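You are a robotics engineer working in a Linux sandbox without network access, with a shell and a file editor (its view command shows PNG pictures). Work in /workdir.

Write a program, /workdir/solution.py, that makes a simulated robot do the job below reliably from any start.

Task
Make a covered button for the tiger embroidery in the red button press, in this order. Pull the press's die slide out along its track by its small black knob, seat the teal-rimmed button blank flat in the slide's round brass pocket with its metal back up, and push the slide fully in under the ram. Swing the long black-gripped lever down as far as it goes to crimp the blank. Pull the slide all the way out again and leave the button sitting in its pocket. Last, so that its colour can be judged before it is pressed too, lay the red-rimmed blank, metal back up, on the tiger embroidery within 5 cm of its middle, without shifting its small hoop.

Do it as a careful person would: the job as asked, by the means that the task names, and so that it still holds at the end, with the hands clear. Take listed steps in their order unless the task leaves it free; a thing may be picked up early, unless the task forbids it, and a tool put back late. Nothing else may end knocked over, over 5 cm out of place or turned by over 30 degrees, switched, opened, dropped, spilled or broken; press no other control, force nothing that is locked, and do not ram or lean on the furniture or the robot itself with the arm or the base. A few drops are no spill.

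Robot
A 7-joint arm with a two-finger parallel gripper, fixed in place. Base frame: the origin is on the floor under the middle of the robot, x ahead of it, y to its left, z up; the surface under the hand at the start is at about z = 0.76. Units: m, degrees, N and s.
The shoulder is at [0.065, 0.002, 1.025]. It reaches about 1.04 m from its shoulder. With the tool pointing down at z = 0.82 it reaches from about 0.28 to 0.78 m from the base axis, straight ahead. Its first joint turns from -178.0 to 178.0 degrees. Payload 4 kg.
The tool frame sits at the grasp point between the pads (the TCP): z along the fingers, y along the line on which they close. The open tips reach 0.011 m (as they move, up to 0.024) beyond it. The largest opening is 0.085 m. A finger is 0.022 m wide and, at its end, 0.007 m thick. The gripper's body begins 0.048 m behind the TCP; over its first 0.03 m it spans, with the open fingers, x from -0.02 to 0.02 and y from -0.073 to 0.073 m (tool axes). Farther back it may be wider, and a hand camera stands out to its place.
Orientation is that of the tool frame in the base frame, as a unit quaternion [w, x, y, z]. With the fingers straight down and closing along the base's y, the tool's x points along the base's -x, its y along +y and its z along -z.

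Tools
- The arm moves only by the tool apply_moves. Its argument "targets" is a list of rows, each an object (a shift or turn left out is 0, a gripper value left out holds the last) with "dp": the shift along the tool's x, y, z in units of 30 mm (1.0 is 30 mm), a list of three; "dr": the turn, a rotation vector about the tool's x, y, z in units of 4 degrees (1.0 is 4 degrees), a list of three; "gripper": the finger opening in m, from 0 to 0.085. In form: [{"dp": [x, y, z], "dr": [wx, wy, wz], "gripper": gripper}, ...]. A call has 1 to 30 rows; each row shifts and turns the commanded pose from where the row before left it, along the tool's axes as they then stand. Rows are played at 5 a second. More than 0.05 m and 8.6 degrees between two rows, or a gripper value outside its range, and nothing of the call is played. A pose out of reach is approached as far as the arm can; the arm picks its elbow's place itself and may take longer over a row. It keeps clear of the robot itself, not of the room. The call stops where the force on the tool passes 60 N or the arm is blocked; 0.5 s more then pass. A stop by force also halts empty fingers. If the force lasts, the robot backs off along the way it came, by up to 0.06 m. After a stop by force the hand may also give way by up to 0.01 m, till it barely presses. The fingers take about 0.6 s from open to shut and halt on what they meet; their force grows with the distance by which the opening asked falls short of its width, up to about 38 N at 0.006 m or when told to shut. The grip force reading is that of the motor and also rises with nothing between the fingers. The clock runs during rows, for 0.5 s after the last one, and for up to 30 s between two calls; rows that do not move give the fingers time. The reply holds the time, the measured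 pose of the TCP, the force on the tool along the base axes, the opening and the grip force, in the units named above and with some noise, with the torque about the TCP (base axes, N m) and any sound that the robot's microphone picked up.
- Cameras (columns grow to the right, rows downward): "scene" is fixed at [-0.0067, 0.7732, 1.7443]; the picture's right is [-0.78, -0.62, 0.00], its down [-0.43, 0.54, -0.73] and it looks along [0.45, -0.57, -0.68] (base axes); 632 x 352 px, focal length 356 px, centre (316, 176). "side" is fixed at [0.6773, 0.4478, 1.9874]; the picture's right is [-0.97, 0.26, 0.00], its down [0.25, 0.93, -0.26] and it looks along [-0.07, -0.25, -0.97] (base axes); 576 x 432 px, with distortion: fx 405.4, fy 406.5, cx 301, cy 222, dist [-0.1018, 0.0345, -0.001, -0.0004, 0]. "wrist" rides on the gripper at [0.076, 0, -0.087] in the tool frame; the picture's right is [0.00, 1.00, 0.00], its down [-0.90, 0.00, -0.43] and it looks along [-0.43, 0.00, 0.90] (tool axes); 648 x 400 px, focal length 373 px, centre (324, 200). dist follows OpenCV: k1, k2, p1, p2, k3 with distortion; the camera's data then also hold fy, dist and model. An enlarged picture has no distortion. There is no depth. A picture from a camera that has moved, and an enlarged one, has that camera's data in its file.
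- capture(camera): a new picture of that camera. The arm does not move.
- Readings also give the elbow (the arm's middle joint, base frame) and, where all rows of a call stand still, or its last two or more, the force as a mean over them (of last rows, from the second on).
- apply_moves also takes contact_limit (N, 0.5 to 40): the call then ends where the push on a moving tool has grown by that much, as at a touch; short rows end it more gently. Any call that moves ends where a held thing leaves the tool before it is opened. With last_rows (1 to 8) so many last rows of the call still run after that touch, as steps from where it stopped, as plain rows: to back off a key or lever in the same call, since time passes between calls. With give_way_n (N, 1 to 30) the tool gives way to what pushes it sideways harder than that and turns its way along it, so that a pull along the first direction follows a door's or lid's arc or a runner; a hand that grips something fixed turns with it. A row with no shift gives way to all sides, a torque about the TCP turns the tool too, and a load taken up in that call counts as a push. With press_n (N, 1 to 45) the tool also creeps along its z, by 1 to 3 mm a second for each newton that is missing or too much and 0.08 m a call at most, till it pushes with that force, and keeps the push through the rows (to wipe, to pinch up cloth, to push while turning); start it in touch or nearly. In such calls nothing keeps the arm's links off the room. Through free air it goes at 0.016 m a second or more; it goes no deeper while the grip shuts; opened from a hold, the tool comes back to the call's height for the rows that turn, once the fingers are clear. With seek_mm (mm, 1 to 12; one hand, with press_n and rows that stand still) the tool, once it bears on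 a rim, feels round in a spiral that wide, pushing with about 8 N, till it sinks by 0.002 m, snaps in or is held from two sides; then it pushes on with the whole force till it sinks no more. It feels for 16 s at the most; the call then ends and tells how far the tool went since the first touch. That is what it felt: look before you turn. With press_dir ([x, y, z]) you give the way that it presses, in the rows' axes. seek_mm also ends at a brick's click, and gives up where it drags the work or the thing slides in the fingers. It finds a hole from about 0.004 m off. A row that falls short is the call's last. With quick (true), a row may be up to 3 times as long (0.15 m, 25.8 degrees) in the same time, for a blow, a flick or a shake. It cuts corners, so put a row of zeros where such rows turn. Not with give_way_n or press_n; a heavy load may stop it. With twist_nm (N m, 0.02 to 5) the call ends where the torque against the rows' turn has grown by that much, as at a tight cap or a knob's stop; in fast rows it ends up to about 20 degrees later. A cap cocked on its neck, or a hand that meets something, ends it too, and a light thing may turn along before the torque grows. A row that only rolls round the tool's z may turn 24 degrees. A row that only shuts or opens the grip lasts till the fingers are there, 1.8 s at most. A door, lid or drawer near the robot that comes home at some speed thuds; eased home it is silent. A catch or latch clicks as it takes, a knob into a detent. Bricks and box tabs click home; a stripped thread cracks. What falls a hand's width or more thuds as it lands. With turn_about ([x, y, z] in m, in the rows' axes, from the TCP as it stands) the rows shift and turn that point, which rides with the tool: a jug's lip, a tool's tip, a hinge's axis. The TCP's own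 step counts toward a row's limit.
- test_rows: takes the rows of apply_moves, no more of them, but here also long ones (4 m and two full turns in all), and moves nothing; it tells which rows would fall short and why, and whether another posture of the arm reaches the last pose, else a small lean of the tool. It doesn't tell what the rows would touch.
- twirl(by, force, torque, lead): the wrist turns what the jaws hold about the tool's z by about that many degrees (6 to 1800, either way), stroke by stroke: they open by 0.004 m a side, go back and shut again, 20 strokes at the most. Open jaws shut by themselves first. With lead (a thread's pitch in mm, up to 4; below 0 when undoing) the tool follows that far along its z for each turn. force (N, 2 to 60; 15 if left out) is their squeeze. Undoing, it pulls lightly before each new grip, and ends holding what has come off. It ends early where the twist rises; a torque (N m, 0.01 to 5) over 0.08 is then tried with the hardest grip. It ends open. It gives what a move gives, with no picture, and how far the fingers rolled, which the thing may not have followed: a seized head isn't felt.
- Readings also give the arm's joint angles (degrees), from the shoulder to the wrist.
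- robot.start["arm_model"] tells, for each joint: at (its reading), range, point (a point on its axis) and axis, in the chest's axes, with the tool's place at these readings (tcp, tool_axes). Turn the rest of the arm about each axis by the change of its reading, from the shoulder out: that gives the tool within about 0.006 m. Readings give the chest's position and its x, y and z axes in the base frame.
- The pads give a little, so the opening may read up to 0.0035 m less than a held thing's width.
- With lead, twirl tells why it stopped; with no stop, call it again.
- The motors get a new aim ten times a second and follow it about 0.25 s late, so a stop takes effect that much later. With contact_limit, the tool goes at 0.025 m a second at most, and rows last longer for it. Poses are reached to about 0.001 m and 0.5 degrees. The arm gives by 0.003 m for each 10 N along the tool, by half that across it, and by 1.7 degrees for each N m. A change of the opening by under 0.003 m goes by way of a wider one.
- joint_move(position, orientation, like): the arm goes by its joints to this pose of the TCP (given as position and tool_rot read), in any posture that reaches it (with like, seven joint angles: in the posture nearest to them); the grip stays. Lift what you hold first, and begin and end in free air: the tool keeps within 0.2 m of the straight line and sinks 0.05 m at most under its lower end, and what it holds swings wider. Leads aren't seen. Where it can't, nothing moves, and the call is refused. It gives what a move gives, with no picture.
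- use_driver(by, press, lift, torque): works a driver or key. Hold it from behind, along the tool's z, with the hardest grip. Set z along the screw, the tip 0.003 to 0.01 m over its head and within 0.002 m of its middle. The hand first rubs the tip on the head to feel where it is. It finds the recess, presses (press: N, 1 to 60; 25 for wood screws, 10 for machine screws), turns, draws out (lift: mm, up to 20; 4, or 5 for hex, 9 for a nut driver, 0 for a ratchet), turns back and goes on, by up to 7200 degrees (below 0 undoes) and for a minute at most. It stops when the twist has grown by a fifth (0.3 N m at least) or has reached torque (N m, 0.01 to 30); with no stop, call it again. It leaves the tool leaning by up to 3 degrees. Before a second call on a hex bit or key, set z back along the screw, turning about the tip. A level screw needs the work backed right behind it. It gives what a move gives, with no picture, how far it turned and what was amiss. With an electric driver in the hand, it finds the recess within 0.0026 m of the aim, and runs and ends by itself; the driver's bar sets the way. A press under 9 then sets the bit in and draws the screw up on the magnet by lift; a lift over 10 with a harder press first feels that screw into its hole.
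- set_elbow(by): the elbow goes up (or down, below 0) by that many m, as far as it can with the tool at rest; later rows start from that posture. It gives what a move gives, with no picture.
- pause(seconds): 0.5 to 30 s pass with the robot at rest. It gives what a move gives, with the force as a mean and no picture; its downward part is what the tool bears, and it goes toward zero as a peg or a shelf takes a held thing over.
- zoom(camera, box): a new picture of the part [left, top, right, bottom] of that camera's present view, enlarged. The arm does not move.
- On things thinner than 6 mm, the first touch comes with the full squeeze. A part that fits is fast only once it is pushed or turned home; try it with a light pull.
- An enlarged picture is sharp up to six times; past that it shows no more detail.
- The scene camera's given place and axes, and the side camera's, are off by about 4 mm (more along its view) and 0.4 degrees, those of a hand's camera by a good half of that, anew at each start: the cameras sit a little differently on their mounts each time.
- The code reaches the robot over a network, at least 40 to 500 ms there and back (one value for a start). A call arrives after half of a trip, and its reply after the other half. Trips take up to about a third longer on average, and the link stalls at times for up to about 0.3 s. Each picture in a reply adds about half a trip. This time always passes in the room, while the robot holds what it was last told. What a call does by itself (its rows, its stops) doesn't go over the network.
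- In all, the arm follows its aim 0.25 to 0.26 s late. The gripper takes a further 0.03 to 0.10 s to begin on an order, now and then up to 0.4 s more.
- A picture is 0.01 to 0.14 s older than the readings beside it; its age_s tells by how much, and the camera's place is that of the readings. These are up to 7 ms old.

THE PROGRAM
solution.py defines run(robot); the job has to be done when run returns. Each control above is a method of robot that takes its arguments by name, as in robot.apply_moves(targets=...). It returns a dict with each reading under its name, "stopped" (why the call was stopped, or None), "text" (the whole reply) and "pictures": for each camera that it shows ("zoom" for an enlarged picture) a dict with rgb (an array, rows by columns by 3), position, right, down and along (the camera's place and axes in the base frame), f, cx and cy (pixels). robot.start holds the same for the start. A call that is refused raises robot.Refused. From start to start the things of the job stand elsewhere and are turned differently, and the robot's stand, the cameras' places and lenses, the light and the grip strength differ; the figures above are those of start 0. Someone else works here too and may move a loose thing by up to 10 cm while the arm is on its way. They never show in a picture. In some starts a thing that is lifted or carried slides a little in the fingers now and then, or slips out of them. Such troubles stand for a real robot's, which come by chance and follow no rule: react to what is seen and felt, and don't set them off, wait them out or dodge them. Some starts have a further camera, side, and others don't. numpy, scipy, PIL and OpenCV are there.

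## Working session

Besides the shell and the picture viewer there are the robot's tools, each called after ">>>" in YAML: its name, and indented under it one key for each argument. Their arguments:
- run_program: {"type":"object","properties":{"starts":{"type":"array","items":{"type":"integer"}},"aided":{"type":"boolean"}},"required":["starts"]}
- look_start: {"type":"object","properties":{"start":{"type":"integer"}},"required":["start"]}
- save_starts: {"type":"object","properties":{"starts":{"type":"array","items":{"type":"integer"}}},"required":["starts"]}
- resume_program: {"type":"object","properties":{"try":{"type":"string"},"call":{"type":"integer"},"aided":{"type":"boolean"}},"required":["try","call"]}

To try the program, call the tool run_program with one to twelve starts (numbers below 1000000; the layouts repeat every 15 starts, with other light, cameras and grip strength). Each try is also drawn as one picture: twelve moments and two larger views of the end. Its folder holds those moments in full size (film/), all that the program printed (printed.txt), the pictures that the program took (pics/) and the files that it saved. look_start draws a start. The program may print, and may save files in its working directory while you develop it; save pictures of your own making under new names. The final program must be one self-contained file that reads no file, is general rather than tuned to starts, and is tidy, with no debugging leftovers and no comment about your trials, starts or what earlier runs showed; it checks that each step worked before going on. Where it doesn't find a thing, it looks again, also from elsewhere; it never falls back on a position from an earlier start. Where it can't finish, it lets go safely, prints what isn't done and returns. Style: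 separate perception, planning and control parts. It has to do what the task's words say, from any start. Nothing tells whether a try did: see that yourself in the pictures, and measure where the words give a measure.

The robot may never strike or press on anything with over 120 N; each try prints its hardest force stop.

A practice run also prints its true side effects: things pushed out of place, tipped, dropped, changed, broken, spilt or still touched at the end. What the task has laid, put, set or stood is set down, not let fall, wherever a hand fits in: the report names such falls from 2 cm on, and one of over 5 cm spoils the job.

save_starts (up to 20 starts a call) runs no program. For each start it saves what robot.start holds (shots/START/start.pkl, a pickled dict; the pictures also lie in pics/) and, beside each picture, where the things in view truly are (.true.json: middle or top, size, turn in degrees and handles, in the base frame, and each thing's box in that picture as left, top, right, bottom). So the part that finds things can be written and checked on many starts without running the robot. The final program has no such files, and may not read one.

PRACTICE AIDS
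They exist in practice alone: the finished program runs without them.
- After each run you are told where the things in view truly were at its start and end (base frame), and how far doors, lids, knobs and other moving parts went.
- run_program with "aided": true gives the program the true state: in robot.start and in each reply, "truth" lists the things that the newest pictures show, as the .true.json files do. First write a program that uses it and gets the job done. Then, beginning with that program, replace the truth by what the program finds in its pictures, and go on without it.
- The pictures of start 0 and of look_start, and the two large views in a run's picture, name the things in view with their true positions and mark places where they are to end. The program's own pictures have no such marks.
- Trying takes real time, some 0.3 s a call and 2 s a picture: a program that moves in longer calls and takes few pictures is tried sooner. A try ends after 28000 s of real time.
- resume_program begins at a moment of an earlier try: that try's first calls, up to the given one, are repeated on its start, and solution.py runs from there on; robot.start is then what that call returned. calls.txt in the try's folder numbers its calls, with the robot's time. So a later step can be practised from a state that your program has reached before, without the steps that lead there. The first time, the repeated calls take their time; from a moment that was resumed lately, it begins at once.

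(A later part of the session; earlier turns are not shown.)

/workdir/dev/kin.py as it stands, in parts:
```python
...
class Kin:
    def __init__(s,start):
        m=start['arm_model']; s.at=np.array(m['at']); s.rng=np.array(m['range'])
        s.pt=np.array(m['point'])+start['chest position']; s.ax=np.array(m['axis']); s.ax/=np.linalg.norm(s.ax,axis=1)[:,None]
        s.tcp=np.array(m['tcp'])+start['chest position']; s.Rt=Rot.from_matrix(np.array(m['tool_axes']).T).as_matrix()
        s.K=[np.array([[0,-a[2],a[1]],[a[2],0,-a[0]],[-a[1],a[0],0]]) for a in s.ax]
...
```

```bash
cd /workdir; head -14 runs/003_start0/printed.txt; head -5 runs/003_start0/calls.txt; ls runs/003_start0/pics/*.png; cat > dev/mont.py <<'E'
import cv2,numpy as np,sys
def mont(fs,out,cols=2,scale=1.0,label=True):
    ims=[]
    for f in fs:
        im=cv2.imread(f) if isinstance(f,str) else f
        if scale!=1: im=cv2.resize(im,None,fx=scale,fy=scale,interpolation=cv2.INTER_AREA)
        im=im.copy()
        if label and isinstance(f,str): cv2.putText(im,f.split('/')[-1][:-4],(3,14),0,0.45,(0,255,0),1)
        ims.append(im)
    H=max(i.shape[0] for i in ims); W=max(i.shape[1] for i in ims)
    rows=(len(ims)+cols-1)//cols
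    c=np.zeros((H*rows,W*cols,3),np.uint8)
    for n,im in enumerate(ims): c[n//cols*H:n//cols*H+im.shape[0],n%cols*W:n%cols*W+im.shape[1]]=im
    cv2.imwrite(out,c)
if __name__=='__main__':
    mont(sys.argv[3:],'pics/a.png',int(sys.argv[1]),float(sys.argv[2]))
E
cd /workdir; python3 dev/mont.py 2 1 $(ls runs/003_start0/pics/*zoom.png) $(ls runs/003_start0/pics/*wrist.png | sed -n '6p;7p;10p')
```

```text
ik [  26.   18.   36.   78.  -12.   77. -171.]
jm [0.55, 0.01, 1.1] err [-0.4 -0.2  0.1] None [26.0, 18.5, 36.0, 78.0, -12.2, 77.2, -170.7] 16.8
[0.5496, 0.0098, 1.1001] [0.086, 0.0, 0.996, -0.001]
[0.5496, 0.0098, 1.1001] [0.086, 0.0, 0.996, -0.001]
go [0.68 0.01 0.95] err [2.1 0.5 2.1] 0.17 stop None F [0.5, -0.4, 0.2] open 0.0851 q [16.8, 41.6, 31.8, 68.2, -23.6, 66.1, -165.8] t 20.9
[0.6816, 0.0106, 0.9526] [0.088, 0.0, 0.996, 0.0]
[0.6816, 0.0106, 0.9525] [0.087, 0.0, 0.996, 0.0]
[0.6816, 0.0106, 0.9525] [0.087, 0.0, 0.996, 0.0]
[0.6816, 0.0106, 0.9525] [0.087, 0.0, 0.996, 0.0]
[0.6816, 0.0106, 0.9525] [0.087, 0.0, 0.996, 0.0]
[0.6816, 0.0106, 0.9525] [0.087, 0.0, 0.996, 0.0]
{'stopped': None, 'text': 'would fall short: row 1 (row 1: joint 7 at its end (1 is at the shoulder); short by 0.118 m and 0.0 degrees; no clear posture reaches the last pose from here)', 'would fall short': 'row 1 (row 1: joint 7 at its end (1 is at the shoulder); short by 0.118 m and 0.0 degrees; no clear posture reaches the last pose from here)', 'pictures': {}}
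go [0.74 0.01 0.9 ] err [-1.   0.3 -1.8] 0.36 stop None F [-0.2, -0.6, 0.3] open 0.0851 q [15.6, 45.6, 28.8, 73.3, -29.2, 47.3, -161.3] t 28.8
[0.7391 0.0107 0.8982]
1 16.8 s joint_move
2 18.0 s pause
3 19.2 s pause
4 20.9 s apply_moves
5 22.1 s pause
runs/003_start0/pics/000_scene.png
runs/003_start0/pics/000_side.png
runs/003_start0/pics/000_wrist.png
runs/003_start0/pics/017_wrist.png
runs/003_start0/pics/018_zoom.png
runs/003_start0/pics/022_wrist.png
runs/003_start0/pics/023_zoom.png
runs/003_start0/pics/027_wrist.png
runs/003_start0/pics/028_zoom.png
runs/003_start0/pics/031_wrist.png
runs/003_start0/pics/035_wrist.png
runs/003_start0/pics/039_wrist.png
runs/003_start0/pics/045_wrist.png
runs/003_start0/pics/046_zoom.png
runs/003_start0/pics/050_wrist.png
runs/003_start0/pics/051_zoom.png
runs/003_start0/pics/056_wrist.png
```

View /workdir/pics/a.png

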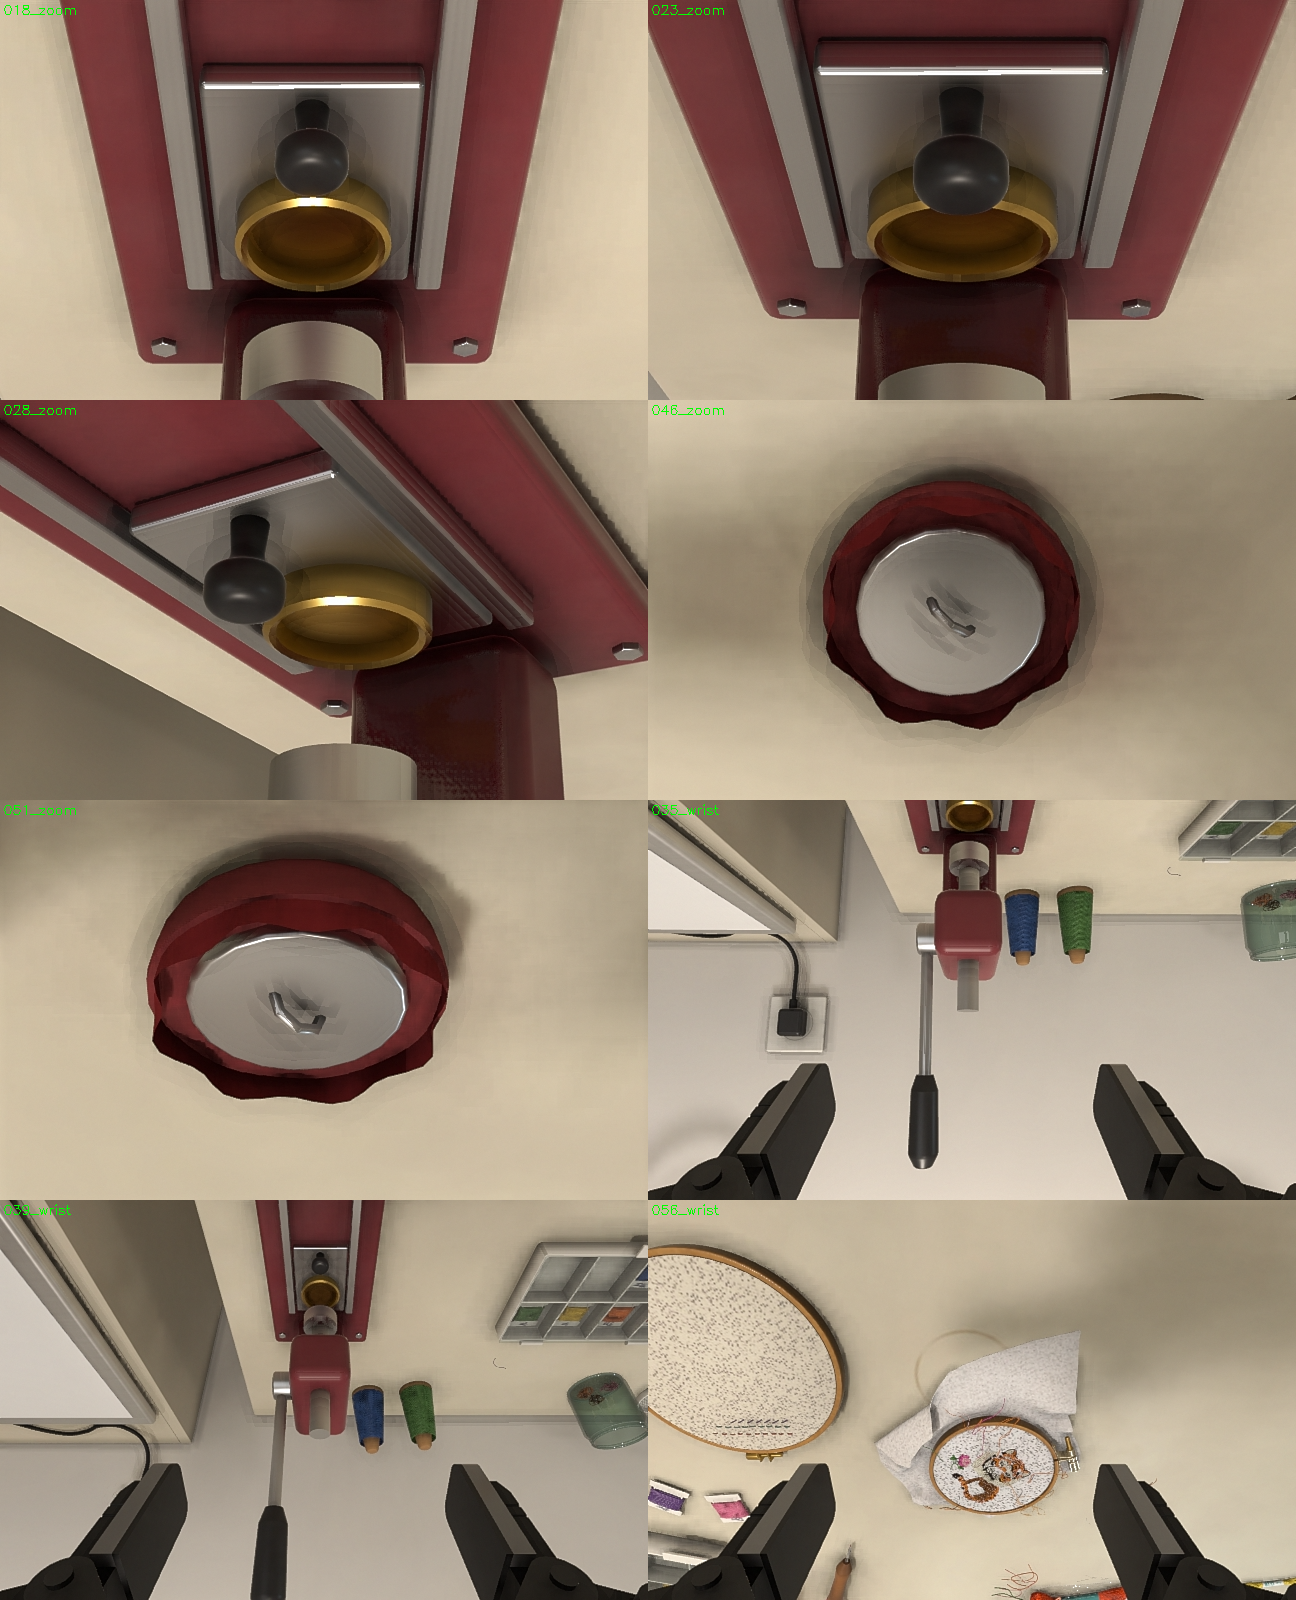

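```bash
cd /workdir; cat > dev/geo.py <<'E'
import json,numpy as np,cv2
def load(path):
    c=json.load(open(path+'.json')); c['rgb']=cv2.imread(path+'.png')[:,:,::-1].copy(); return c
def ray(c,u,v):
    d=np.array(c['along'])+np.array(c['right'])*(u-c['cx'])/c['f']+np.array(c['down'])*(v-c['cy'])/c['f']; return np.array(c['position']),d/np.linalg.norm(d)
def tri(obs):
    A=np.zeros((3,3));b=np.zeros(3)
    for c,u,v in obs:
        o,d=ray(c,u,v); M=np.eye(3)-np.outer(d,d); A+=M;b+=M@o
    p=np.linalg.solve(A,b); res=[np.linalg.norm(np.cross(p-ray(*o)[0],ray(*o)[1]))*1000 for o in obs]
    return p,res
def atz(c,u,v,z):
    o,d=ray(c,u,v); return o+d*(z-o[2])/d[2]
def atx(c,u,v,x):
    o,d=ray(c,u,v); return o+d*(x-o[0])/d[0]
def proj(c,P):
    d=np.atleast_2d(P)-c['position']; z=d@c['along']; return np.c_[c['cx']+c['f']*(d@c['right'])/z,c['cy']+c['f']*(d@c['down'])/z]
E
cat > dev/t2.py <<'E'
import sys; sys.path.insert(0,'dev')
from geo import *
np.set_printoptions(precision=1,suppress=True)
B='runs/003_start0/pics/'
a,b,c=[load(B+n) for n in ('018_zoom','023_zoom','028_zoom')]
w5,w9=load(B+'035_wrist'),load(B+'039_wrist'); w3=load('runs/002_start0/pics/003_wrist'); z7=load('runs/002_start0/pics/007_zoom')
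O=np.array([0.86,0.01,0.76])
def T(n,obs):
    p,r=tri(obs); print(n,(p-O)*1000,np.array(r)); return p
T('boltRL',[(a,163,347),(b,143,307),(c,335,308),(w3,279,330),(w9,282,136)])
T('boltRR',[(a,466,347),(b,488,307),(c,627,251),(w3,363,330),(w9,358,136)])
T('boltFL',[(w3,262,178),(z7,136,221)])
T('boltFR',[(w3,380,178),(z7,497,221)])
k=T('knob',[(a,312,162),(b,313,175),(c,245,190),(w3,321,271),(w9,320,66)])
print('knob dia',74/a['f']*np.dot(k-a['position'],a['along']),96/b['f']*np.dot(k-b['position'],b['along']))
r=T('ring',[(a,313,245),(b,315,236),(c,346,232),(w3,321,294),(w9,320,93)])
print('ring dia',156/a['f']*np.dot(r-a['position'],a['along']),192/b['f']*np.dot(r-b['position'],b['along']),138/a['f']*np.dot(r-a['position'],a['along']))
T('slideFL',[(a,203,86),(b,170,72),(c,132,130)])
T('slideFR',[(a,423,85),(b,460,70),(c,338,75)])
T('slideRR',[(a,408,279),(b,424,258),(c,492,222)])
T('railR',[(a,429,288),(b,451,267),(c,524,224)])
T('stem',[(a,312,109),(b,313,98),(c,250,124)])
T('headFL',[(w5,936-648,891-800),(w9,291,136)])
T('headFR',[(w5,1001-648,891-800),(w9,350,136)])
T('ramtop',[(w5,968-648,1008-800),(w9,320,233)])
T('gripbase',[(w5,925-648,1078-800),(w9,275,310)])
for v in (1078,1100,1150,1168): print('grip',(atx(w5,923-648,v-800,0.889)-O)*1000)
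print('gripw',(atx(w5,909-648,320,0.889)-O)*1000,(atx(w5,939-648,320,0.889)-O)*1000)
for n,(u,v) in dict(fl=(250,157),fr=(392,157),rl=(270,335),rr=(373,335),railFL=(280,171),railFR=(362,171)).items(): print(n,(atz(w3,u,v,0.772)-O)*1000)
a,b=load(B+'046_zoom'),load(B+'051_zoom'); O=np.array([0.365,0.408,0.76])
m=T('disc',[(a,951-648,612-400),(b,298,1001-800)])
print('disc dia',188/a['f']*np.dot(m-a['position'],a['along']),223/b['f']*np.dot(m-b['position'],b['along']),'outer',256/a['f']*np.dot(m-a['position'],a['along']))
E
python3 dev/t2.py
```

```text
boltRL [ 71.7 -47.5  17.3] [0.3 0.2 0.4 0.4 0.4]
boltRR [71.9 42.7 17. ] [0.9 0.8 0.5 0.7 0.8]
boltFL [-117.   -48.1   14.7] [0.4 0.4]
boltFR [-116.1   43.9   13.3] [0.3 0.3]
knob [-39.5  -2.1  38.8] [0.3 0.2 0.5 0.2 0.5]
knob dia 0.015924506942935228 0.016011155682018722
ring [-2.1 -2.  32.1] [1.1 0.2 0.5 0.6 0.9]
ring dia 0.03796526300201954 0.03819721392635084 0.03358465573255575
slideFL [-47.7 -25.9  23.5] [0.5 0.2 0.6]
slideFR [-47.4  22.6  23.3] [0.1 0.2 0. ]
slideRR [25.8 22.8 23.8] [0.6 0.4 0.5]
railR [30.4 29.1 23.7] [0.2 0.3 0.5]
stem [-40.4  -2.   24.1] [0.1 0.1 0.2]
headFL [-16.  -26.3 103.5] [0.5 0.5]
headFR [-15.7  22.8 103.1] [0.8 0.8]
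ramtop [  2.7  -1.8 187.6] [0. 0.]
gripbase [ 24.2 -35.  240.2] [0.3 0.3]
grip [ 29.  -37.5 240.4]
grip [ 29.  -37.  257.4]
grip [ 29.  -36.  294.9]
grip [ 29.  -35.6 308.1]
gripw [ 29.  -47.6 272.7] [ 29.  -24.1 272.5]
fl [-133.6  -55.6   12. ]
fr [-133.8   51.3   12. ]
rl [ 88.5 -58.8  12. ]
rr [88.4 54.5 12. ]
railFL [-121.4  -33.8   12. ]
railFR [-121.5   29.5   12. ]
disc [ 2.3 -1.4  9.7] [0.1 0.1]
disc dia 0.021041157711846097 0.02145702169294858 outer 0.028651789224641493
```

```bash
mkdir -p /workdir/src; cd /workdir; cat > src/a_head.py <<'E'
"""Make a covered button in the button press, then lay a second blank on the tiger embroidery.

Parts: geometry and the shapes of the things, perception (pictures in, places out),
planning (places in, poses and postures out), control (the robot's calls), and the job.
Lengths are in metres, angles in degrees, and places in the base frame unless said otherwise.
"""
from collections import namedtuple

import cv2
import numpy as np
from scipy import ndimage
from scipy.optimize import least_squares
from scipy.spatial.transform import Rotation

# ======================================================================================
# Geometry
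# ======================================================================================

UP = np.array([0.0, 0.0, 1.0])
Pose = namedtuple("Pose", "p R")


class JobError(Exception):
    """A step could not be done."""


def turn(axis, degrees):
    return Rotation.from_euler(axis, degrees, degrees=True).as_matrix()


def turn_between(first, second):
    """The rotation vector, in degrees and in the first frame's axes, that leads to the second."""
    return Rotation.from_matrix(first.T @ second).as_rotvec(degrees=True)


def wrap(degrees):
    return (degrees + 180.0) % 360.0 - 180.0


def azimuth(p):
    return float(np.degrees(np.arctan2(p[1], p[0])))


def level(degrees):
    """The horizontal unit vector with this azimuth."""
    return turn("z", degrees)[:, 0]


def tool_axes(heading, tilt, roll=0.0):
    """Fingers down and leaning by tilt towards heading; with no roll the camera trails behind."""
    return turn("z", heading) @ turn("y", -tilt) @ np.diag([-1.0, 1.0, -1.0]) @ turn("z", roll)


def shifted(pose, by):
    return Pose(pose.p + by, pose.R)


def at_height(pose, z):
    return Pose(np.array([pose.p[0], pose.p[1], z]), pose.R)


def subdivide(start, poses, step, turn_step):
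    """The poses along straight lines from start through the given ones, in limited steps."""
    out = []
    for goal in poses:
        spin = turn_between(start.R, goal.R)
        count = max(1, int(np.ceil(max(np.linalg.norm(goal.p - start.p) / step,
                                       np.linalg.norm(spin) / turn_step) - 1e-9)))
        for part in np.arange(1, count + 1) / count:
            out.append(Pose(start.p + part * (goal.p - start.p),
                            start.R @ Rotation.from_rotvec(part * spin, degrees=True).as_matrix()))
        start = goal
    return out
E
cat > src/d_kin.py <<'E'


class Kinematics:
    """The arm's joints: where a posture puts the tool, and which postures can follow a path."""

    def __init__(self, start):
        model = start["arm_model"]
        chest, axes = np.array(start["chest position"]), np.array(start["chest axes"]).T
        self.zero = np.array(model["at"], float)
        self.low, self.high = np.array(model["range"], float).T
        self.points = np.array(model["point"]) @ axes.T + chest
        self.axes = np.array(model["axis"]) @ axes.T
        self.axes /= np.linalg.norm(self.axes, axis=1, keepdims=True)
        self.crosses = [np.cross(np.eye(3), axis) for axis in self.axes]
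        self.tool = Pose(axes @ model["tcp"] + chest,
                         Rotation.from_matrix(axes @ np.array(model["tool_axes"]).T).as_matrix())
        self.upright, points, _ = self.forward(np.zeros(7))
        self.shoulder = np.array([*points[0][:2], points[1][2]])
        self.upper_arm, self.forearm, self.hand = np.diff([*points[[1, 3, 5], 2], self.upright.p[2]])

    def forward(self, joints):
        """The tool's pose, and a point and the axis of every joint."""
        R, shift, points, axes = np.eye(3), np.zeros(3), [], []
        for point, axis, cross, angle in zip(self.points, self.axes, self.crosses,
                                             np.radians(joints - self.zero)):
            points.append(R @ point + shift)
            axes.append(R @ axis)
            R = R @ (np.eye(3) + np.sin(angle) * cross + (1 - np.cos(angle)) * cross @ cross)
            shift = points[-1] - R @ point
        return Pose(R @ self.tool.p + shift, R @ self.tool.R), np.array(points), np.array(axes)

    def solve(self, pose, joints):
        """The posture for a pose that needs the least motion from the given one, or None."""
        for _ in range(20):
            now, points, axes = self.forward(joints)
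            error = np.r_[pose.p - now.p, 0.3 * Rotation.from_matrix(pose.R @ now.R.T).as_rotvec()]
            if np.linalg.norm(error) < 5e-4:
                return joints
            jacobian = np.vstack([np.cross(axes, now.p - points).T, 0.3 * axes.T])
            change = np.degrees(jacobian.T @ np.linalg.solve(jacobian @ jacobian.T + 1e-4 * np.eye(6), error))
            joints = joints + change * min(1.0, 15.0 / np.abs(change).max())
        return None

    def postures(self, pose):
        """Postures for a pose, with the elbow swung to either side and the wrist bent either way."""
        reach = pose.p - self.hand * pose.R[:, 2] - self.shoulder
        length = np.linalg.norm(reach)
        along = (self.upper_arm ** 2 - self.forearm ** 2 + length ** 2) / (2 * length)
        if not abs(along) < self.upper_arm:
            return
        line = reach / length
        side = np.cross(UP, line) / np.linalg.norm(np.cross(UP, line))
        for swing in np.radians(np.arange(-60, 61, 10)):
            upper = along * line + np.sqrt(self.upper_arm ** 2 - along ** 2) * (
                np.cos(swing) * np.cross(line, side) + np.sin(swing) * side)
            q1, q2 = azimuth(upper), np.degrees(np.arccos(upper[2] / self.upper_arm))
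            R = turn("z", q1) @ turn("y", q2)
            lower = R.T @ (reach - upper) / self.forearm
            q3, q4 = -azimuth(lower), np.degrees(np.arccos(np.clip(lower[2], -1, 1)))
            R = (R @ turn("z", -q3) @ turn("y", q4)).T @ pose.R @ self.upright.R.T
            q5, q6, q7 = -azimuth(R[:, 2]), np.degrees(np.arccos(np.clip(R[2, 2], -1, 1))), \
                -azimuth([-R[2, 0], R[2, 1]])
            for wrist in ((q5, q6, q7), (q5 + 180, -q6, q7 + 180)):
                joints = self.solve(pose, wrap(np.array([q1, q2, q3, q4, *wrist])))
                if joints is not None and self.room(joints) > 0:
                    yield joints

    def room(self, joints):
        """How far, in degrees, a posture is from the ends of the joints and from a straight wrist."""
        return min((joints - self.low).min(), (self.high - joints).min(), abs(joints[5]))

    def follow(self, joints, path):
        """The least room on the way along a path (below 0 if it fails), and the last posture."""
        least = self.room(joints)
        for pose in subdivide(self.forward(joints)[0], path, 0.04, 8.0):
            joints = self.solve(pose, joints)
            if joints is None or self.room(joints) < 0:
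                return -1.0, None
            least = min(least, self.room(joints))
        return least, joints

    def best_posture(self, path, near):
        """(merit, joints) for the start of a path: room all along it, a high elbow, little motion."""
        best = (-np.inf, None)
        for joints in self.postures(path[0]):
            room, _ = self.follow(joints, path[1:])
            elbow = self.forward(joints)[1][3]
            merit = min(room, 25.0) + 30.0 * (elbow[2] - self.shoulder[2]) - 0.02 * np.abs(joints - near).max()
            if room > 3.0 and merit > best[0]:
                best = (merit, joints)
        return best
E
cat > dev/t3.py <<'E'
import pickle,time
exec(open('src/a_head.py').read()+open('src/d_kin.py').read())
np.set_printoptions(precision=0,suppress=True,linewidth=150)
d=pickle.load(open('shots/0/start.pkl','rb')); k=Kinematics(d)
for die,h in [([0.86,0.01],0),([0.81,-0.19],0),([0.474,-0.742],-45),([0.509,-0.707],-45),([0.86,0.2],0)]:
    O=np.array([*die,0.76]); Rp=turn('z',h); W=lambda *x:O+Rp@np.array(x)
    print('==',die)
    def show(n,path):
        t=time.time(); m,q=k.best_posture(path,np.array([0,30,0,60,0,60,-160]))
        if q is None: print(n,'none'); return
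        r,qe=k.follow(q,path[1:]); print(n,'room %.0f'%r,q,qe,'%.1fs'%(time.time()-t))
    for tilt in (25,30,35):
        R=tool_axes(h,tilt); b=-0.017*R[:,2]
        show(f'knob{tilt}',[Pose(W(-0.15,0,0.2),R),Pose(W(-0.04,0,0.038)+b,R),Pose(W(-0.12,0,0.038)+b,R),Pose(W(-0.15,0,0.2),R)])
    for tilt in (10,15,20):
        R=tool_axes(h,tilt); b=-0.0235*R[:,2]
        show(f'pocket{tilt}',[Pose(W(-0.15,0,0.2),R),Pose(W(-0.08,0,0.034)+b,R)])
    for roll in (0,180):
      for t0,t1 in ((90,10),(100,10),(105,15),(70,20),(65,45)):
        path=[]
        for a in np.linspace(0,90,10):
            an=np.radians(a-2.7); path.append(Pose(W(0.022-0.15*np.sin(an),-0.034,0.125+0.15*np.cos(an)),tool_axes(h,t0+(t1-t0)*a/90,roll)))
        path=[shifted(path[0],-0.1*path[0].R[:,2])]+path
        show(f'lever roll{roll} {t0}-{t1}',path)
E
python3 dev/t3.py
```

```text
== [0.86, 0.01]
knob25 room 28 [  32.   43.   58.   83.  -52.   53. -145.] [  32.   43.   58.   83.  -52.   53. -145.] 0.2s
knob30 room 33 [  35.   42.   60.   89.  -59.   47. -138.] [  35.   42.   59.   89.  -58.   46. -138.] 0.2s
knob35 room 30 [  38.   42.   62.   95.  -68.   41. -129.] [  37.   40.   59.   95.  -66.   39. -130.] 0.2s
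pocket10 room 26 [ -15.   49.  -39.   58. -149.  -72.  -18.] [ -11.   65.  -35.   49. -144.  -64.  -17.] 0.1s
pocket15 room 29 [ -18.   46.  -41.   66. -146.  -64.  -22.] [ -13.   62.  -36.   59. -140.  -55.  -22.] 0.1s
pocket20 room 25 [  29.   45.   56.   76.  -47.   60. -150.] [  23.   61.   48.   70.  -56.   51. -148.] 0.1s
lever roll0 90-10 room 23 [ -42.   70.  -67.  111.    2.  -65. -120.] [ -22.   60.  -55.   58. -130.  -72.  -23.] 0.2s
lever roll0 100-10 room 31 [ 35.  75.  63. 111. -13. -79. 124.] [ 21.  58.  59.  60. 128. -74.  29.] 0.3s
lever roll0 105-15 room 30 [ 34.  79.  60. 109. -21. -83. 126.] [ 23.  56.  58.  69. 126. -66.  33.] 0.3s
lever roll0 70-20 room 27 [  35.   43.   62.  104. -136.   40.  -68.] [  25.   52.   56.   76.  -56.   57. -142.] 0.2s
lever roll0 65-45 room 26 [  29.   36.   50.   98. -122.   28.  -75.] [  25.   44.   43.  105. -111.   28.  -82.] 0.2s
lever roll180 90-10 room 25 [ 38.  67.  69. 114.   4. -70. -61.] [  21.   60.   62.   60.  125.  -76. -150.] 0.2s
lever roll180 100-10 room 24 [ 35.  75.  63. 111. -13. -79. -56.] [  21.   58.   59.   60.  128.  -74. -151.] 0.2s
lever roll180 105-15 room 28 [ 34.  79.  60. 109. -21. -83. -54.] [  23.   56.   58.   68.  126.  -66. -147.] 0.3s
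lever roll180 70-20 room 27 [ 35.  42.  61. 104.  44. -40. -68.] [  25.   53.   56.   76.  124.  -57. -142.] 0.3s
lever roll180 65-45 room 26 [ 29.  36.  50.  98.  59. -28. -75.] [ 25.  44.  43. 105.  69. -28. -82.] 0.3s
== [0.81, -0.19]
knob25 room 26 [ -12.   33.   17.   85.  -28.   44. -139.] [ -12.   33.   17.   85.  -28.   44. -139.] 0.2s
knob30 room 26 [  -1.   33.   35.   91.  -49.   43. -121.] [  -2.   33.   34.   91.  -49.   42. -121.] 0.2s
knob35 room 25 [  -1.   32.   36.   97.  -61.   39. -109.] [  -3.   31.   33.   97.  -59.   37. -110.] 0.2s
pocket10 room 27 [  -6.   42.   28.   65.  -24.   69. -147.] [  -7.   59.   25.   58.  -29.   59. -148.] 0.1s
pocket15 room 25 [ -12.   38.   15.   72.  -18.   59. -150.] [ -12.   54.   13.   66.  -21.   48. -149.] 0.1s
pocket20 room 30 [ -12.   35.   16.   78.  -22.   51. -145.] [ -12.   52.   13.   74.  -26.   39. -143.] 0.1s
lever roll0 90-10 room 24 [ -22.   46.   14.  110. -148.   74.  -22.] [  -6.   51.   36.   62.  -35.   67. -139.] 0.3s
lever roll0 100-10 room 18 [ -31.   55.    0.  108. -150.   85.   -9.] [  -9.   50.   29.   62.  -29.   65. -142.] 0.3s
lever roll0 105-15 room 19 [ -30.   60.    0.  105. -151.   92.   -7.] [  -9.   47.   28.   70.  -33.   57. -138.] 0.3s
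lever roll0 70-20 room 29 [ -17.   32.   18.  101. -121.   41.  -50.] [  -5.   46.   36.   77.  -45.   52. -128.] 0.3s
lever roll0 65-45 room 31 [ -17.   30.   18.   96. -106.   35.  -65.] [-16.  39.  20. 103. -98.  31. -66.] 0.3s
lever roll180 90-10 room 27 [-22.  46.  14. 110.  33. -74. -22.] [  -6.   51.   36.   62.  145.  -67. -139.] 0.4s
lever roll180 100-10 room 27 [-23.  56.  12. 108.  27. -90. -17.] [  -6.   51.   36.   62.  145.  -67. -139.] 0.4s
lever roll180 105-15 room 21 [-23.  61.  11. 106.  24. -96. -15.] [  -5.   48.   36.   70.  141.  -59. -134.] 0.4s
lever roll180 70-20 room 29 [-18.  32.  18. 101.  59. -41. -50.] [  -5.   46.   36.   76.  135.  -52. -128.] 0.3s
lever roll180 65-45 room 31 [-17.  30.  18.  96.  74. -35. -65.] [-16.  39.  20. 103.  82. -31. -66.] 0.3s
== [0.474, -0.742]
knob25 room 28 [ -62.   43.   14.   65.  -25.   52. -143.] [ -62.   43.   14.   65.  -25.   52. -143.] 0.2s
knob30 room 28 [ -62.   40.   14.   72.  -32.   44. -136.] [ -62.   40.   14.   72.  -32.   44. -136.] 0.2s
knob35 room 28 [ -54.   40.   30.   79.  -54.   43. -119.] [ -54.   40.   29.   79.  -53.   43. -119.] 0.2s
pocket10 room 19 [ -53.   57.   45.   38.  -42.   85. -146.] [ -57.   75.   43.   21.  -46.   80. -153.] 0.1s
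pocket15 room 25 [ -58.   50.   24.   49.  -27.   71. -147.] [ -58.   67.   23.   38.  -29.   64. -150.] 0.1s
pocket20 room 26 [ -62.   46.   13.   57.  -20.   60. -148.] [ -61.   62.   12.   49.  -22.   52. -149.] 0.1s
lever roll0 90-10 room 29 [ -69.   51.   13.   93. -145.   65.  -28.] [ -59.   65.   40.   31.  -41.   82. -146.] 0.3s
lever roll0 100-10 room 24 [ -76.   60.    0.   91. -148.   75.  -15.] [ -60.   64.   33.   31.  -35.   80. -148.] 0.3s
lever roll0 105-15 room 23 [ -76.   64.    0.   88. -150.   81.  -14.] [ -58.   59.   32.   44.  -37.   70. -142.] 0.3s
lever roll0 70-20 room 31 [ -66.   40.   15.   84. -112.   37.  -62.] [ -55.   57.   39.   54.  -47.   64. -134.] 0.2s
lever roll0 65-45 room 25 [-74.  39.  -0.  78. -88.  26. -79.] [-70.  46.   7.  85. -76.  26. -87.] 0.2s
lever roll180 90-10 room 29 [-69.  51.  13.  93.  35. -65. -28.] [ -59.   65.   40.   31.  139.  -82. -146.] 0.3s
lever roll180 100-10 room 29 [-69.  60.  12.  91.  28. -79. -22.] [ -59.   65.   40.   31.  139.  -82. -146.] 0.3s
lever roll180 105-15 room 32 [-69.  64.  11.  89.  25. -85. -21.] [ -56.   60.   39.   44.  137.  -72. -140.] 0.3s
lever roll180 70-20 room 31 [-66.  40.  15.  84.  69. -37. -62.] [ -55.   57.   39.   54.  133.  -64. -134.] 0.2s
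lever roll180 65-45 room 25 [-74.  39.   0.  78.  92. -26. -79.] [-70.  46.   7.  85. 105. -26. -87.] 0.2s
== [0.509, -0.707]
knob25 room 31 [ -49.   42.   28.   71.  -36.   52. -140.] [ -49.   42.   28.   71.  -36.   52. -140.] 0.2s
knob30 room 29 [ -48.   40.   30.   77.  -44.   45. -132.] [ -48.   40.   30.   77.  -43.   45. -132.] 0.2s
knob35 room 33 [ -40.   41.   45.   84.  -64.   46. -116.] [ -41.   41.   43.   84.  -63.   45. -116.] 0.2s
pocket10 room 25 [ -44.   57.   58.   45.  -51.   86. -144.] [ -49.   73.   54.   32.  -56.   79. -150.] 0.1s
pocket15 room 27 [ -47.   49.   38.   55.  -36.   71. -146.] [ -50.   66.   35.   45.  -41.   63. -148.] 0.1s
pocket20 room 29 [ -51.   44.   27.   63.  -30.   60. -146.] [ -52.   61.   24.   55.  -35.   51. -145.] 0.1s
lever roll0 90-10 room 23 [ -63.   50.   13.   99. -151.   65.  -24.] [ -53.   61.   36.   40.  -37.   77. -148.] 0.3s
lever roll0 100-10 room 30 [-50.  63.  34.  97.  14. -86. 145.] [-49.  64.  52.  41. 129. -81.  36.] 0.3s
lever roll0 105-15 room 26 [-51.  67.  32.  94.   9. -91. 146.] [-47.  60.  52.  51. 127. -72.  42.] 0.3s
lever roll0 70-20 room 26 [ -61.   38.   16.   89. -119.   34.  -56.] [ -50.   54.   38.   60.  -45.   60. -136.] 0.2s
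lever roll0 65-45 room 27 [ -60.   37.   16.   84. -101.   30.  -75.] [-59.  44.  19.  91. -89.  28. -81.] 0.2s
lever roll180 90-10 room 29 [-55.  51.  26.  99.  27. -69. -32.] [ -51.   62.   44.   40.  136.  -79. -146.] 0.3s
lever roll180 100-10 room 29 [-57.  60.  23.  97.  18. -83. -27.] [ -51.   62.   44.   40.  137.  -78. -146.] 0.3s
lever roll180 105-15 room 28 [-57.  65.  22.  94.  15. -89. -26.] [ -49.   58.   43.   51.  134.  -70. -141.] 0.3s
lever roll180 70-20 room 26 [-61.  38.  16.  89.  62. -34. -57.] [ -50.   54.   38.   60.  135.  -60. -137.] 0.2s
lever roll180 65-45 room 27 [-60.  37.  16.  84.  80. -30. -75.] [-59.  44.  19.  91.  92. -28. -82.] 0.2s
== [0.86, 0.2]
knob25 room 33 [   6.   42.  -29.   72. -142.  -52.  -44.] [   6.   42.  -29.   72. -142.  -52.  -44.] 0.2s
knob30 room 29 [   5.   40.  -30.   78. -134.  -45.  -52.] [   6.   40.  -30.   78. -134.  -45.  -52.] 0.2s
knob35 room 34 [  -2.   43.  -45.   84. -113.  -47.  -68.] [  -1.   42.  -43.   84. -114.  -46.  -68.] 0.3s
pocket10 room 29 [   6.   53.  -36.   47. -146.  -78.  -33.] [   8.   70.  -33.   36. -143.  -71.  -29.] 0.1s
pocket15 room 33 [   4.   50.  -38.   56. -142.  -70.  -38.] [   6.   66.  -34.   48. -138.  -61.  -36.] 0.1s
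pocket20 room 27 [   7.   44.  -27.   64. -148.  -59.  -38.] [   9.   60.  -24.   58. -144.  -49.  -38.] 0.1s
lever roll0 90-10 room 32 [  -3.   54.  -38.  105.  -19.  -75. -143.] [  -2.   61.  -50.   51. -131.  -75.  -36.] 0.4s
lever roll0 100-10 room 28 [  -0.   63.  -34.  103.   -9.  -88. -147.] [  -1.   61.  -49.   51. -132.  -74.  -36.] 0.3s
lever roll0 105-15 room 23 [   0.   67.  -32.  100.   -4.  -94. -148.] [  -3.   58.  -49.   60. -129.  -66.  -41.] 0.3s
lever roll0 70-20 room 29 [  -0.   38.  -33.   95.  -53.  -40. -123.] [  -3.   54.  -44.   67. -129.  -57.  -46.] 0.2s
lever roll0 65-45 room 31 [  -1.   37.  -33.   90.  -69.  -35. -108.] [  -0.   45.  -32.   97.  -78.  -33. -103.] 0.2s
lever roll180 90-10 room 31 [ -3.  54. -38. 105. -19. -75.  37.] [  -2.   61.  -50.   51. -131.  -75.  144.] 0.3s
lever roll180 100-10 room 29 [ -0.  63. -34. 103.  -9. -88.  33.] [  -1.   61.  -49.   51. -132.  -74.  144.] 0.3s
lever roll180 105-15 room 24 [  7.  64. -22. 101. -10. -93.  23.] [  -1.   55.  -40.   60. -138.  -63.  142.] 0.3s
lever roll180 70-20 room 29 [  -0.   38.  -33.   95.  127.   40. -123.] [ -3.  54. -44.  67.  51.  57. -46.] 0.3s
lever roll180 65-45 room 31 [  -1.   37.  -33.   90.  111.   34. -108.] [  -0.   45.  -32.   97.  101.   33. -103.] 0.3s
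```

```bash
cd /workdir; cat > dev/ctl0.py <<'E'

class Arm:
    def __init__(self, robot):
        self.robot = robot; self.state = robot.start; self.kin = Kinematics(robot.start)
    @property
    def pose(self):
        w,x,y,z=self.state['tool_rot']
        return Pose(np.array(self.state['position']),Rotation.from_quat([x,y,z,w]).as_matrix())
    @property
    def joints(self): return np.array(self.state['joint angles'])
    def log(self,tag,goal=None):
        s=self.state
        e='' if goal is None else 'err %s %.2f'%(np.round((self.pose.p-goal.p)*1000,1),np.linalg.norm(turn_between(goal.R,self.pose.R)))
        print(tag,s['position'],e,s['stopped'] or '','F',s['ft_force'],'M',s['moment'],'o',s['opening'],s['finger_force'],[ (k,v) for k,v in s.items() if 'sound' in k or 'heard' in k])
    def rows(self,poses,step,turn_step,start=None):
        rows=[];last=start or self.pose
        for q in subdivide(last,poses,step,turn_step):
            rows.append({'dp':(last.R.T@(q.p-last.p)/0.03).tolist(),'dr':(turn_between(last.R,q.R)/4).tolist()}); last=q
        return rows
    def move(self,poses,step=0.03,turn_step=6,start=None,tag='move',**kw):
        rows=self.rows(poses,step,turn_step,start)
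        for i in range(0,len(rows),30):
            self.state=self.robot.apply_moves(targets=rows[i:i+30],**kw)
            if self.state['stopped']: break
        if tag: self.log(tag,poses[-1])
    def settle(self,pose,n=3):
        for i in range(n):
            if np.linalg.norm(self.pose.p-pose.p)<0.0004: break
            self.move([pose],tag='  settle')
    def grip(self,w):
        self.state=self.robot.apply_moves(targets=[{'gripper':w}]); self.log('grip %.3f'%w)
    def jm(self,path):
        m,q=self.kin.best_posture(path,self.joints)
        x,y,z,w=Rotation.from_matrix(path[0].R).as_quat()
        self.state=self.robot.joint_move(position=path[0].p.tolist(),orientation=[w,x,y,z],like=q.tolist())
        print('jm',np.round(q),self.state['joint angles'],self.state['time']); self.log('jm',path[0])
    def zoom(self,pt,z):
        R=self.pose.R; c=self.pose.p+R@np.array([0.076,0,-0.087]); d=R.T@(np.array(pt)-c)
        al=d@[-0.4306,0,0.9026]; u=324+372.8*d[1]/al; v=200+372.8*(d@[-0.9026,0,-0.4306])/al
        w,h=324/z,200/z; u=np.clip(u,w,648-w); v=np.clip(v,h,400-h)
        return self.robot.zoom(camera='wrist',box=[int(u-w),int(v-h),int(u+w),int(v+h)])
def tr(state,name):
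    return [t for t in state['truth'] if t['name']==name]
E
cat > dev/e3.py <<'E'
def run(robot):
    a=Arm(robot); print(type(robot.start['truth']))
    O=np.array([0.86,0.01,0.76]); h=0; Rp=turn('z',h); W=lambda *x:O+Rp@np.array(x)
    R=tool_axes(h,30); b=-0.017*R[:,2]
    hov=Pose(W(-0.16,0,0.2),R); kn=Pose(W(-0.04,0,0.038)+b,R)
    a.jm([hov,kn,shifted(kn,-0.08*level(h))])
    a.grip(0.04)
    pre=shifted(kn,-0.03*R[:,2])
    a.move([pre]); a.settle(pre); a.move([kn],0.01,contact_limit=8); a.settle(kn)
    robot.capture(camera='wrist')
    a.grip(0.0); print(a.state['text'])
    robot.zoom(camera='scene',box=[230,110,330,200])
    last=kn
    for d in (2,5,10,20,40,60,70,76,79,81,83):
        g=shifted(kn,-d/1000*level(h)); a.move([g],0.005,start=last,tag='pull %d'%d); last=g
    print(a.state['text'])
    a.grip(0.04)
    a.move([shifted(a.pose,-0.05*R[:,2]),hov]); robot.capture(camera='wrist')
    # blank
    B=np.array([0.306,0.126,0.76]); R=tool_axes(50,15); b=-0.0235*R[:,2]
    up=Pose(B+[0,0,0.2],R); g=Pose(B+b+[0,0,0.006],R)
    a.jm([up,g]); a.grip(0.045)
    pre=shifted(g,0.02*UP); a.move([pre]); a.settle(pre)
    a.move([shifted(g,-0.01*UP)],0.002,contact_limit=3); print(a.state['text'])
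    for hz in (0.004,0.007,0.009,0.011,0.005):
        g=Pose(B+b+[0,0,hz],R); a.move([g],0.005); a.settle(g); a.grip(0.0); a.zoom(B+[0,0,0.01],2); a.grip(0.045)
    a.grip(0.0)
    a.move([shifted(g,0.05*UP)],0.01); a.zoom(a.pose.p+0.02*R[:,2],2)
    a.move([up])
    R=tool_axes(h,15); b=-0.0235*R[:,2]
    pk=Pose(W(-0.08,0,0.024+0.005)+b,R); hov=Pose(W(-0.14,0,0.2),R)
    a.jm([hov,pk]); pre=shifted(pk,0.03*UP); a.move([pre]); a.settle(pre); robot.capture(camera='wrist'); a.zoom(W(-0.08,0,0.04),2)
    a.move([shifted(pk,-0.003*UP)],0.002,contact_limit=3); print(a.state['text']); a.zoom(W(-0.08,0,0.04),2)
    a.grip(0.04); a.zoom(W(-0.08,0,0.04),2)
    print(tr(robot.capture(camera='wrist'),'button blank'))
    a.move([shifted(a.pose,0.05*UP),hov]); a.zoom(W(-0.08,0,0.03),4)
E
cat src/a_head.py src/d_kin.py dev/ctl0.py dev/e3.py > solution.py
```

```text
(no output)
```

>>> run_program:
  starts: [0]
  aided: true

```text
start 0: the program crashed; ended at 37 s after 27 calls; force stops 0; side effects: press lever was not taken as far as it goes; picture: runs/004_start0/film.png
truly, at the start (base frame, m): die slide middle [0.849, 0.01, 0.78], slid to 0.0 (shut 0.0, open 0.08); button blank middle [0.306, 0.126, 0.767], turned 133.0 degrees; press die top [0.86, 0.01, 0.784], turned -90.0 degrees; press lever middle [0.887, -0.024, 0.984], turned to -0.0 degrees (shut 0.0, open 90.0); button blank middle [0.365, 0.408, 0.767], turned 71.0 degrees; tiger embroidery hoop middle [0.613, 0.565, 0.767], turned 10.0 degrees; winder crank middle [0.534, -0.03, 0.823], turned to 0.0 degrees (shut 0.0, open 360.0); winder chuck middle [0.565, 0.07, 0.806], turned to 0.0 degrees (shut 0.0, open 360.0)
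truly, at the end (base frame, m): die slide middle [0.77, 0.01, 0.78], slid to 0.0795 (shut 0.0, open 0.08); button blank middle [0.306, 0.126, 0.767], turned 133.0 degrees; press die top [0.78, 0.01, 0.784], turned -90.0 degrees; press lever middle [0.887, -0.024, 0.984], turned to -0.0 degrees (shut 0.0, open 90.0); button blank middle [0.365, 0.408, 0.767], turned 71.0 degrees; tiger embroidery hoop middle [0.613, 0.565, 0.767], turned 10.0 degrees; press ram middle [0.86, 0.01, 0.874], slid to 0.0 (shut -0.001, open 0.031); winder chuck middle [0.565, 0.07, 0.806], turned to 0.0 degrees (shut 0.0, open 360.0); winder crank middle [0.534, -0.03, 0.823], turned to 0.0 degrees (shut 0.0, open 360.0); empty spool middle [0.665, 0.15, 0.78], turned -90.0 degrees; button blank middle [0.745, 0.16, 0.767], turned -10.0 degrees; empty spool middle [0.68, 0.195, 0.78], turned -90.0 degrees; floss cone middle [0.565, 0.18, 0.824], turned -90.0 degrees; floss bobbin middle [0.755, 0.295, 0.763], turned -105.0 degrees; floss bobbin middle [0.902, 0.245, 0.767], turned -87.0 degrees; floss bobbin middle [0.75, 0.35, 0.763], turned -65.0 degrees
truly, parts that move: die slide slides from 0 (shut) to 80 (open) mm: 0 at the start, 0 to 80 on the way, 79.5 at the end; press lever turns from 0 (shut) to 90 (open) degrees: -0 at the start, -0 to -0 on the way, -0 at the end; winder crank turns from 0 (shut) to 360 (open) degrees: 0 at the start, 0 to 0 on the way, 0 at the end; winder chuck turns from 0 (shut) to 360 (open) degrees: 0 at the start, 0 to 0 on the way, 0 at the end; press ram slides from -1 (shut) to 31 (open) mm: 0 at the start, 0 to 0 on the way, 0 at the end
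 0.0, 0.08] o 0.0159 38.3 []
pull 5 [0.8076, 0.0098, 0.812] err [ 1.1 -0.2 -0.7] 0.16  F [1.2, -1.6, 0.2] M [0.06, -0.12, -0.06] o 0.0159 37.8 []
pull 10 [0.802, 0.0101, 0.8121] err [ 0.5  0.1 -0.6] 0.16  F [1.2, -0.6, 0.1] M [0.07, -0.08, -0.14] o 0.0159 37.5 []
pull 20 [0.7934, 0.01, 0.8123] err [ 1.9  0.  -0.4] 0.16  F [0.9, 1.4, 0.6] M [-0.04, -0.04, 0.25] o 0.0159 37.7 []
pull 40 [0.7725, 0.0099, 0.8121] err [ 1.  -0.1 -0.6] 0.12  F [1.9, 0.9, -0.1] M [0.09, -0.08, 0.24] o 0.0159 37.7 []
pull 60 [0.753, 0.0099, 0.8122] err [ 1.5 -0.1 -0.5] 0.12  F [0.7, -1.3, 0.0] M [0.0, -0.01, 0.2] o 0.0159 37.7 []
pull 70 [0.7429, 0.0102, 0.8123] err [ 1.4  0.2 -0.4] 0.12  F [0.6, 0.5, 0.6] M [-0.04, -0.08, 0.16] o 0.0159 37.8 []
pull 76 [0.7362, 0.0099, 0.8122] err [ 0.7 -0.1 -0.5] 0.26  F [0.0, -0.5, -1.8] M [0.07, 0.02, 0.11] o 0.0159 38.2 []
pull 79 [0.734, 0.01, 0.8122] err [ 1.5  0.  -0.5] 0.26  F [0.9, -1.9, -3.6] M [-0.09, 0.08, 0.04] o 0.0159 37.9 []
pull 81 [0.7323, 0.0101, 0.8123] err [ 1.8  0.1 -0.4] 0.15  F [1.7, -2.2, -4.8] M [-0.06, -0.02, -0.02] o 0.0159 38.1 []
pull 83 [0.7322, 0.0101, 0.8123] err [ 3.7  0.1 -0.4] 0.17  F [5.7, -3.1, -0.2] M [0.07, 0.07, 0.03] o 0.0159 37.6 []
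time: 32.5
position: [0.7322, 0.0101, 0.8123]
tool_rot: [0.26, 0.0, 0.966, -0.001]
ft_force: [5.7, -3.1, -0.2]
moment: [0.07, 0.07, 0.03]
opening: 0.0159
finger_force: 37.6
joint angles: [-16.1, 51.0, -29.5, 90.3, 65.6, 23.4, 125.3]
elbow: [0.3702, -0.0971, 1.2938]
joints allow a turn about the tool's z of: [360.0, -50.0]
chest position: [0.0004, -0.0002, 1.0248]
chest axes: [[1.0, 0.0, -0.0003], [0.0, 1.0, 0.0001], [0.0003, -0.0001, 1.0]]
grip 0.040 [0.7312, 0.0106, 0.8111]   F [-0.1, 0.3, 0.7] M [-0.01, 0.0, 0.01] o 0.0402 0.0 []
move [0.6965, 0.0082, 0.9625] err [-3.5 -1.8  2.5] 0.23  F [-0.4, -1.0, 0.9] M [0.05, 0.01, -0.01] o 0.0402 0.1 []
Traceback (most recent call last):
  File "solution.py", line 229, in run
    a.jm([up,g]); a.grip(0.045)
    ~~~~^^^^^^^^
  File "solution.py", line 199, in jm
    self.state=self.robot.joint_move(position=path[0].p.tolist(),orientation=[w,x,y,z],like=q.tolist())
                                                                                            ^^^^^^^^
AttributeError: 'NoneType' object has no attribute 'tolist'
```

```bash
cd /workdir; head -12 runs/004_start0/printed.txt | cut -c1-170; cat > dev/t4.py <<'E'
import pickle,time
exec(open('src/a_head.py').read()+open('src/d_kin.py').read())
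np.set_printoptions(precision=0,suppress=True,linewidth=200)
d=pickle.load(open('shots/0/start.pkl','rb')); k=Kinematics(d)
hs=list(range(-180,180,30)); print('    ',hs)
for tilt in (15,):
  for r in (0.22,0.26,0.30,0.34,0.4,0.5,0.65,0.78):
    out=[]
    for h in hs:
        R=tool_axes(h,tilt); g=Pose(np.array([r,0,0.765])-0.0235*R[:,2],R)
        m,q=k.best_posture([shifted(g,0.15*UP),g],np.array([0,30,0,60,0,60,-160]))
        out.append('  - ' if q is None else '%4.0f'%k.follow(q,[g])[0])
    print(tilt,r,*out)
E
python3 dev/t4.py
```

```text
<class 'list'>
jm [-27.  39. -48.  89.  51.  41. 140.] [-27.1, 39.3, -47.5, 88.5, 50.6, 40.4, 141.1] 6.9
jm [0.6997, 0.0094, 0.9599] err [-0.3 -0.6 -0.1] 0.37  F [0.3, 0.4, -0.1] M [0.01, 0.02, 0.06] o 0.0851 0.1 []
grip 0.040 [0.6999, 0.0102, 0.9596]   F [0.7, 0.0, 0.1] M [0.0, 0.0, 0.01] o 0.0402 0.1 []
move [0.7976, 0.0082, 0.8371] err [ 1.1 -1.8 -1.6] 0.26  F [0.1, 0.0, -0.4] M [0.0, 0.01, -0.01] o 0.0402 0.2 []
  settle [0.7959, 0.0105, 0.8401] err [-0.6  0.5  1.4] 0.29  F [-0.2, 0.4, -0.7] M [-0.04, -0.02, 0.0] o 0.0402 0.1 []
  settle [0.7966, 0.0099, 0.8381] err [ 0.1 -0.1 -0.6] 0.16  F [-0.2, 0.0, 1.4] M [0.01, -0.01, -0.05] o 0.0402 0.1 []
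  settle [0.796, 0.0106, 0.8398] err [-0.5  0.6  1.1] 0.58  F [-0.2, -0.4, 0.3] M [-0.01, 0.03, -0.02] o 0.0402 0.0 []
move [0.8112, 0.0104, 0.8127] err [-0.3  0.4 -0. ] 0.35  F [0.4, 0.2, 0.2] M [-0.03, 0.0, -0.01] o 0.0402 0.1 []
  settle [0.8128, 0.0106, 0.813] err [1.3 0.6 0.3] 0.33  F [-0.2, -0.2, -0.3] M [0.01, 0.02, -0.01] o 0.0402 0.1 []
  settle [0.8103, 0.0091, 0.8133] err [-1.2 -0.9  0.6] 0.29  F [-0.4, 0.2, 0.5] M [-0.02, -0.01, 0.0] o 0.0402 0.1 []
  settle [0.8122, 0.0106, 0.8117] err [ 0.7  0.6 -1. ] 0.19  F [-0.6, 0.5, 0.2] M [0.02, -0.02, 0.0] o 0.0402 0.0 []
     [-180, -150, -120, -90, -60, -30, 0, 30, 60, 90, 120, 150]
15 0.22    3   -    -    -    -    -    -    -    -    -    -    - 
15 0.26   10    9    5   -    -    -    -    -    -    -     4    9
15 0.3   17   16   11    5   -    -    -    -    -     4   11   16
15 0.34   25   23   18   11    3   -    -    -     3   11   18   23
15 0.4   36   34   29   21   14    7    4    5   14   22   29   34
15 0.5   37   38   44   30   31   25   22   23   26   37   47   40
15 0.65   13   17   24   29   31   29   30   31   42   42   27   17
15 0.78   -    -    -    -    26   35   28   31   27   -    -    - 
```

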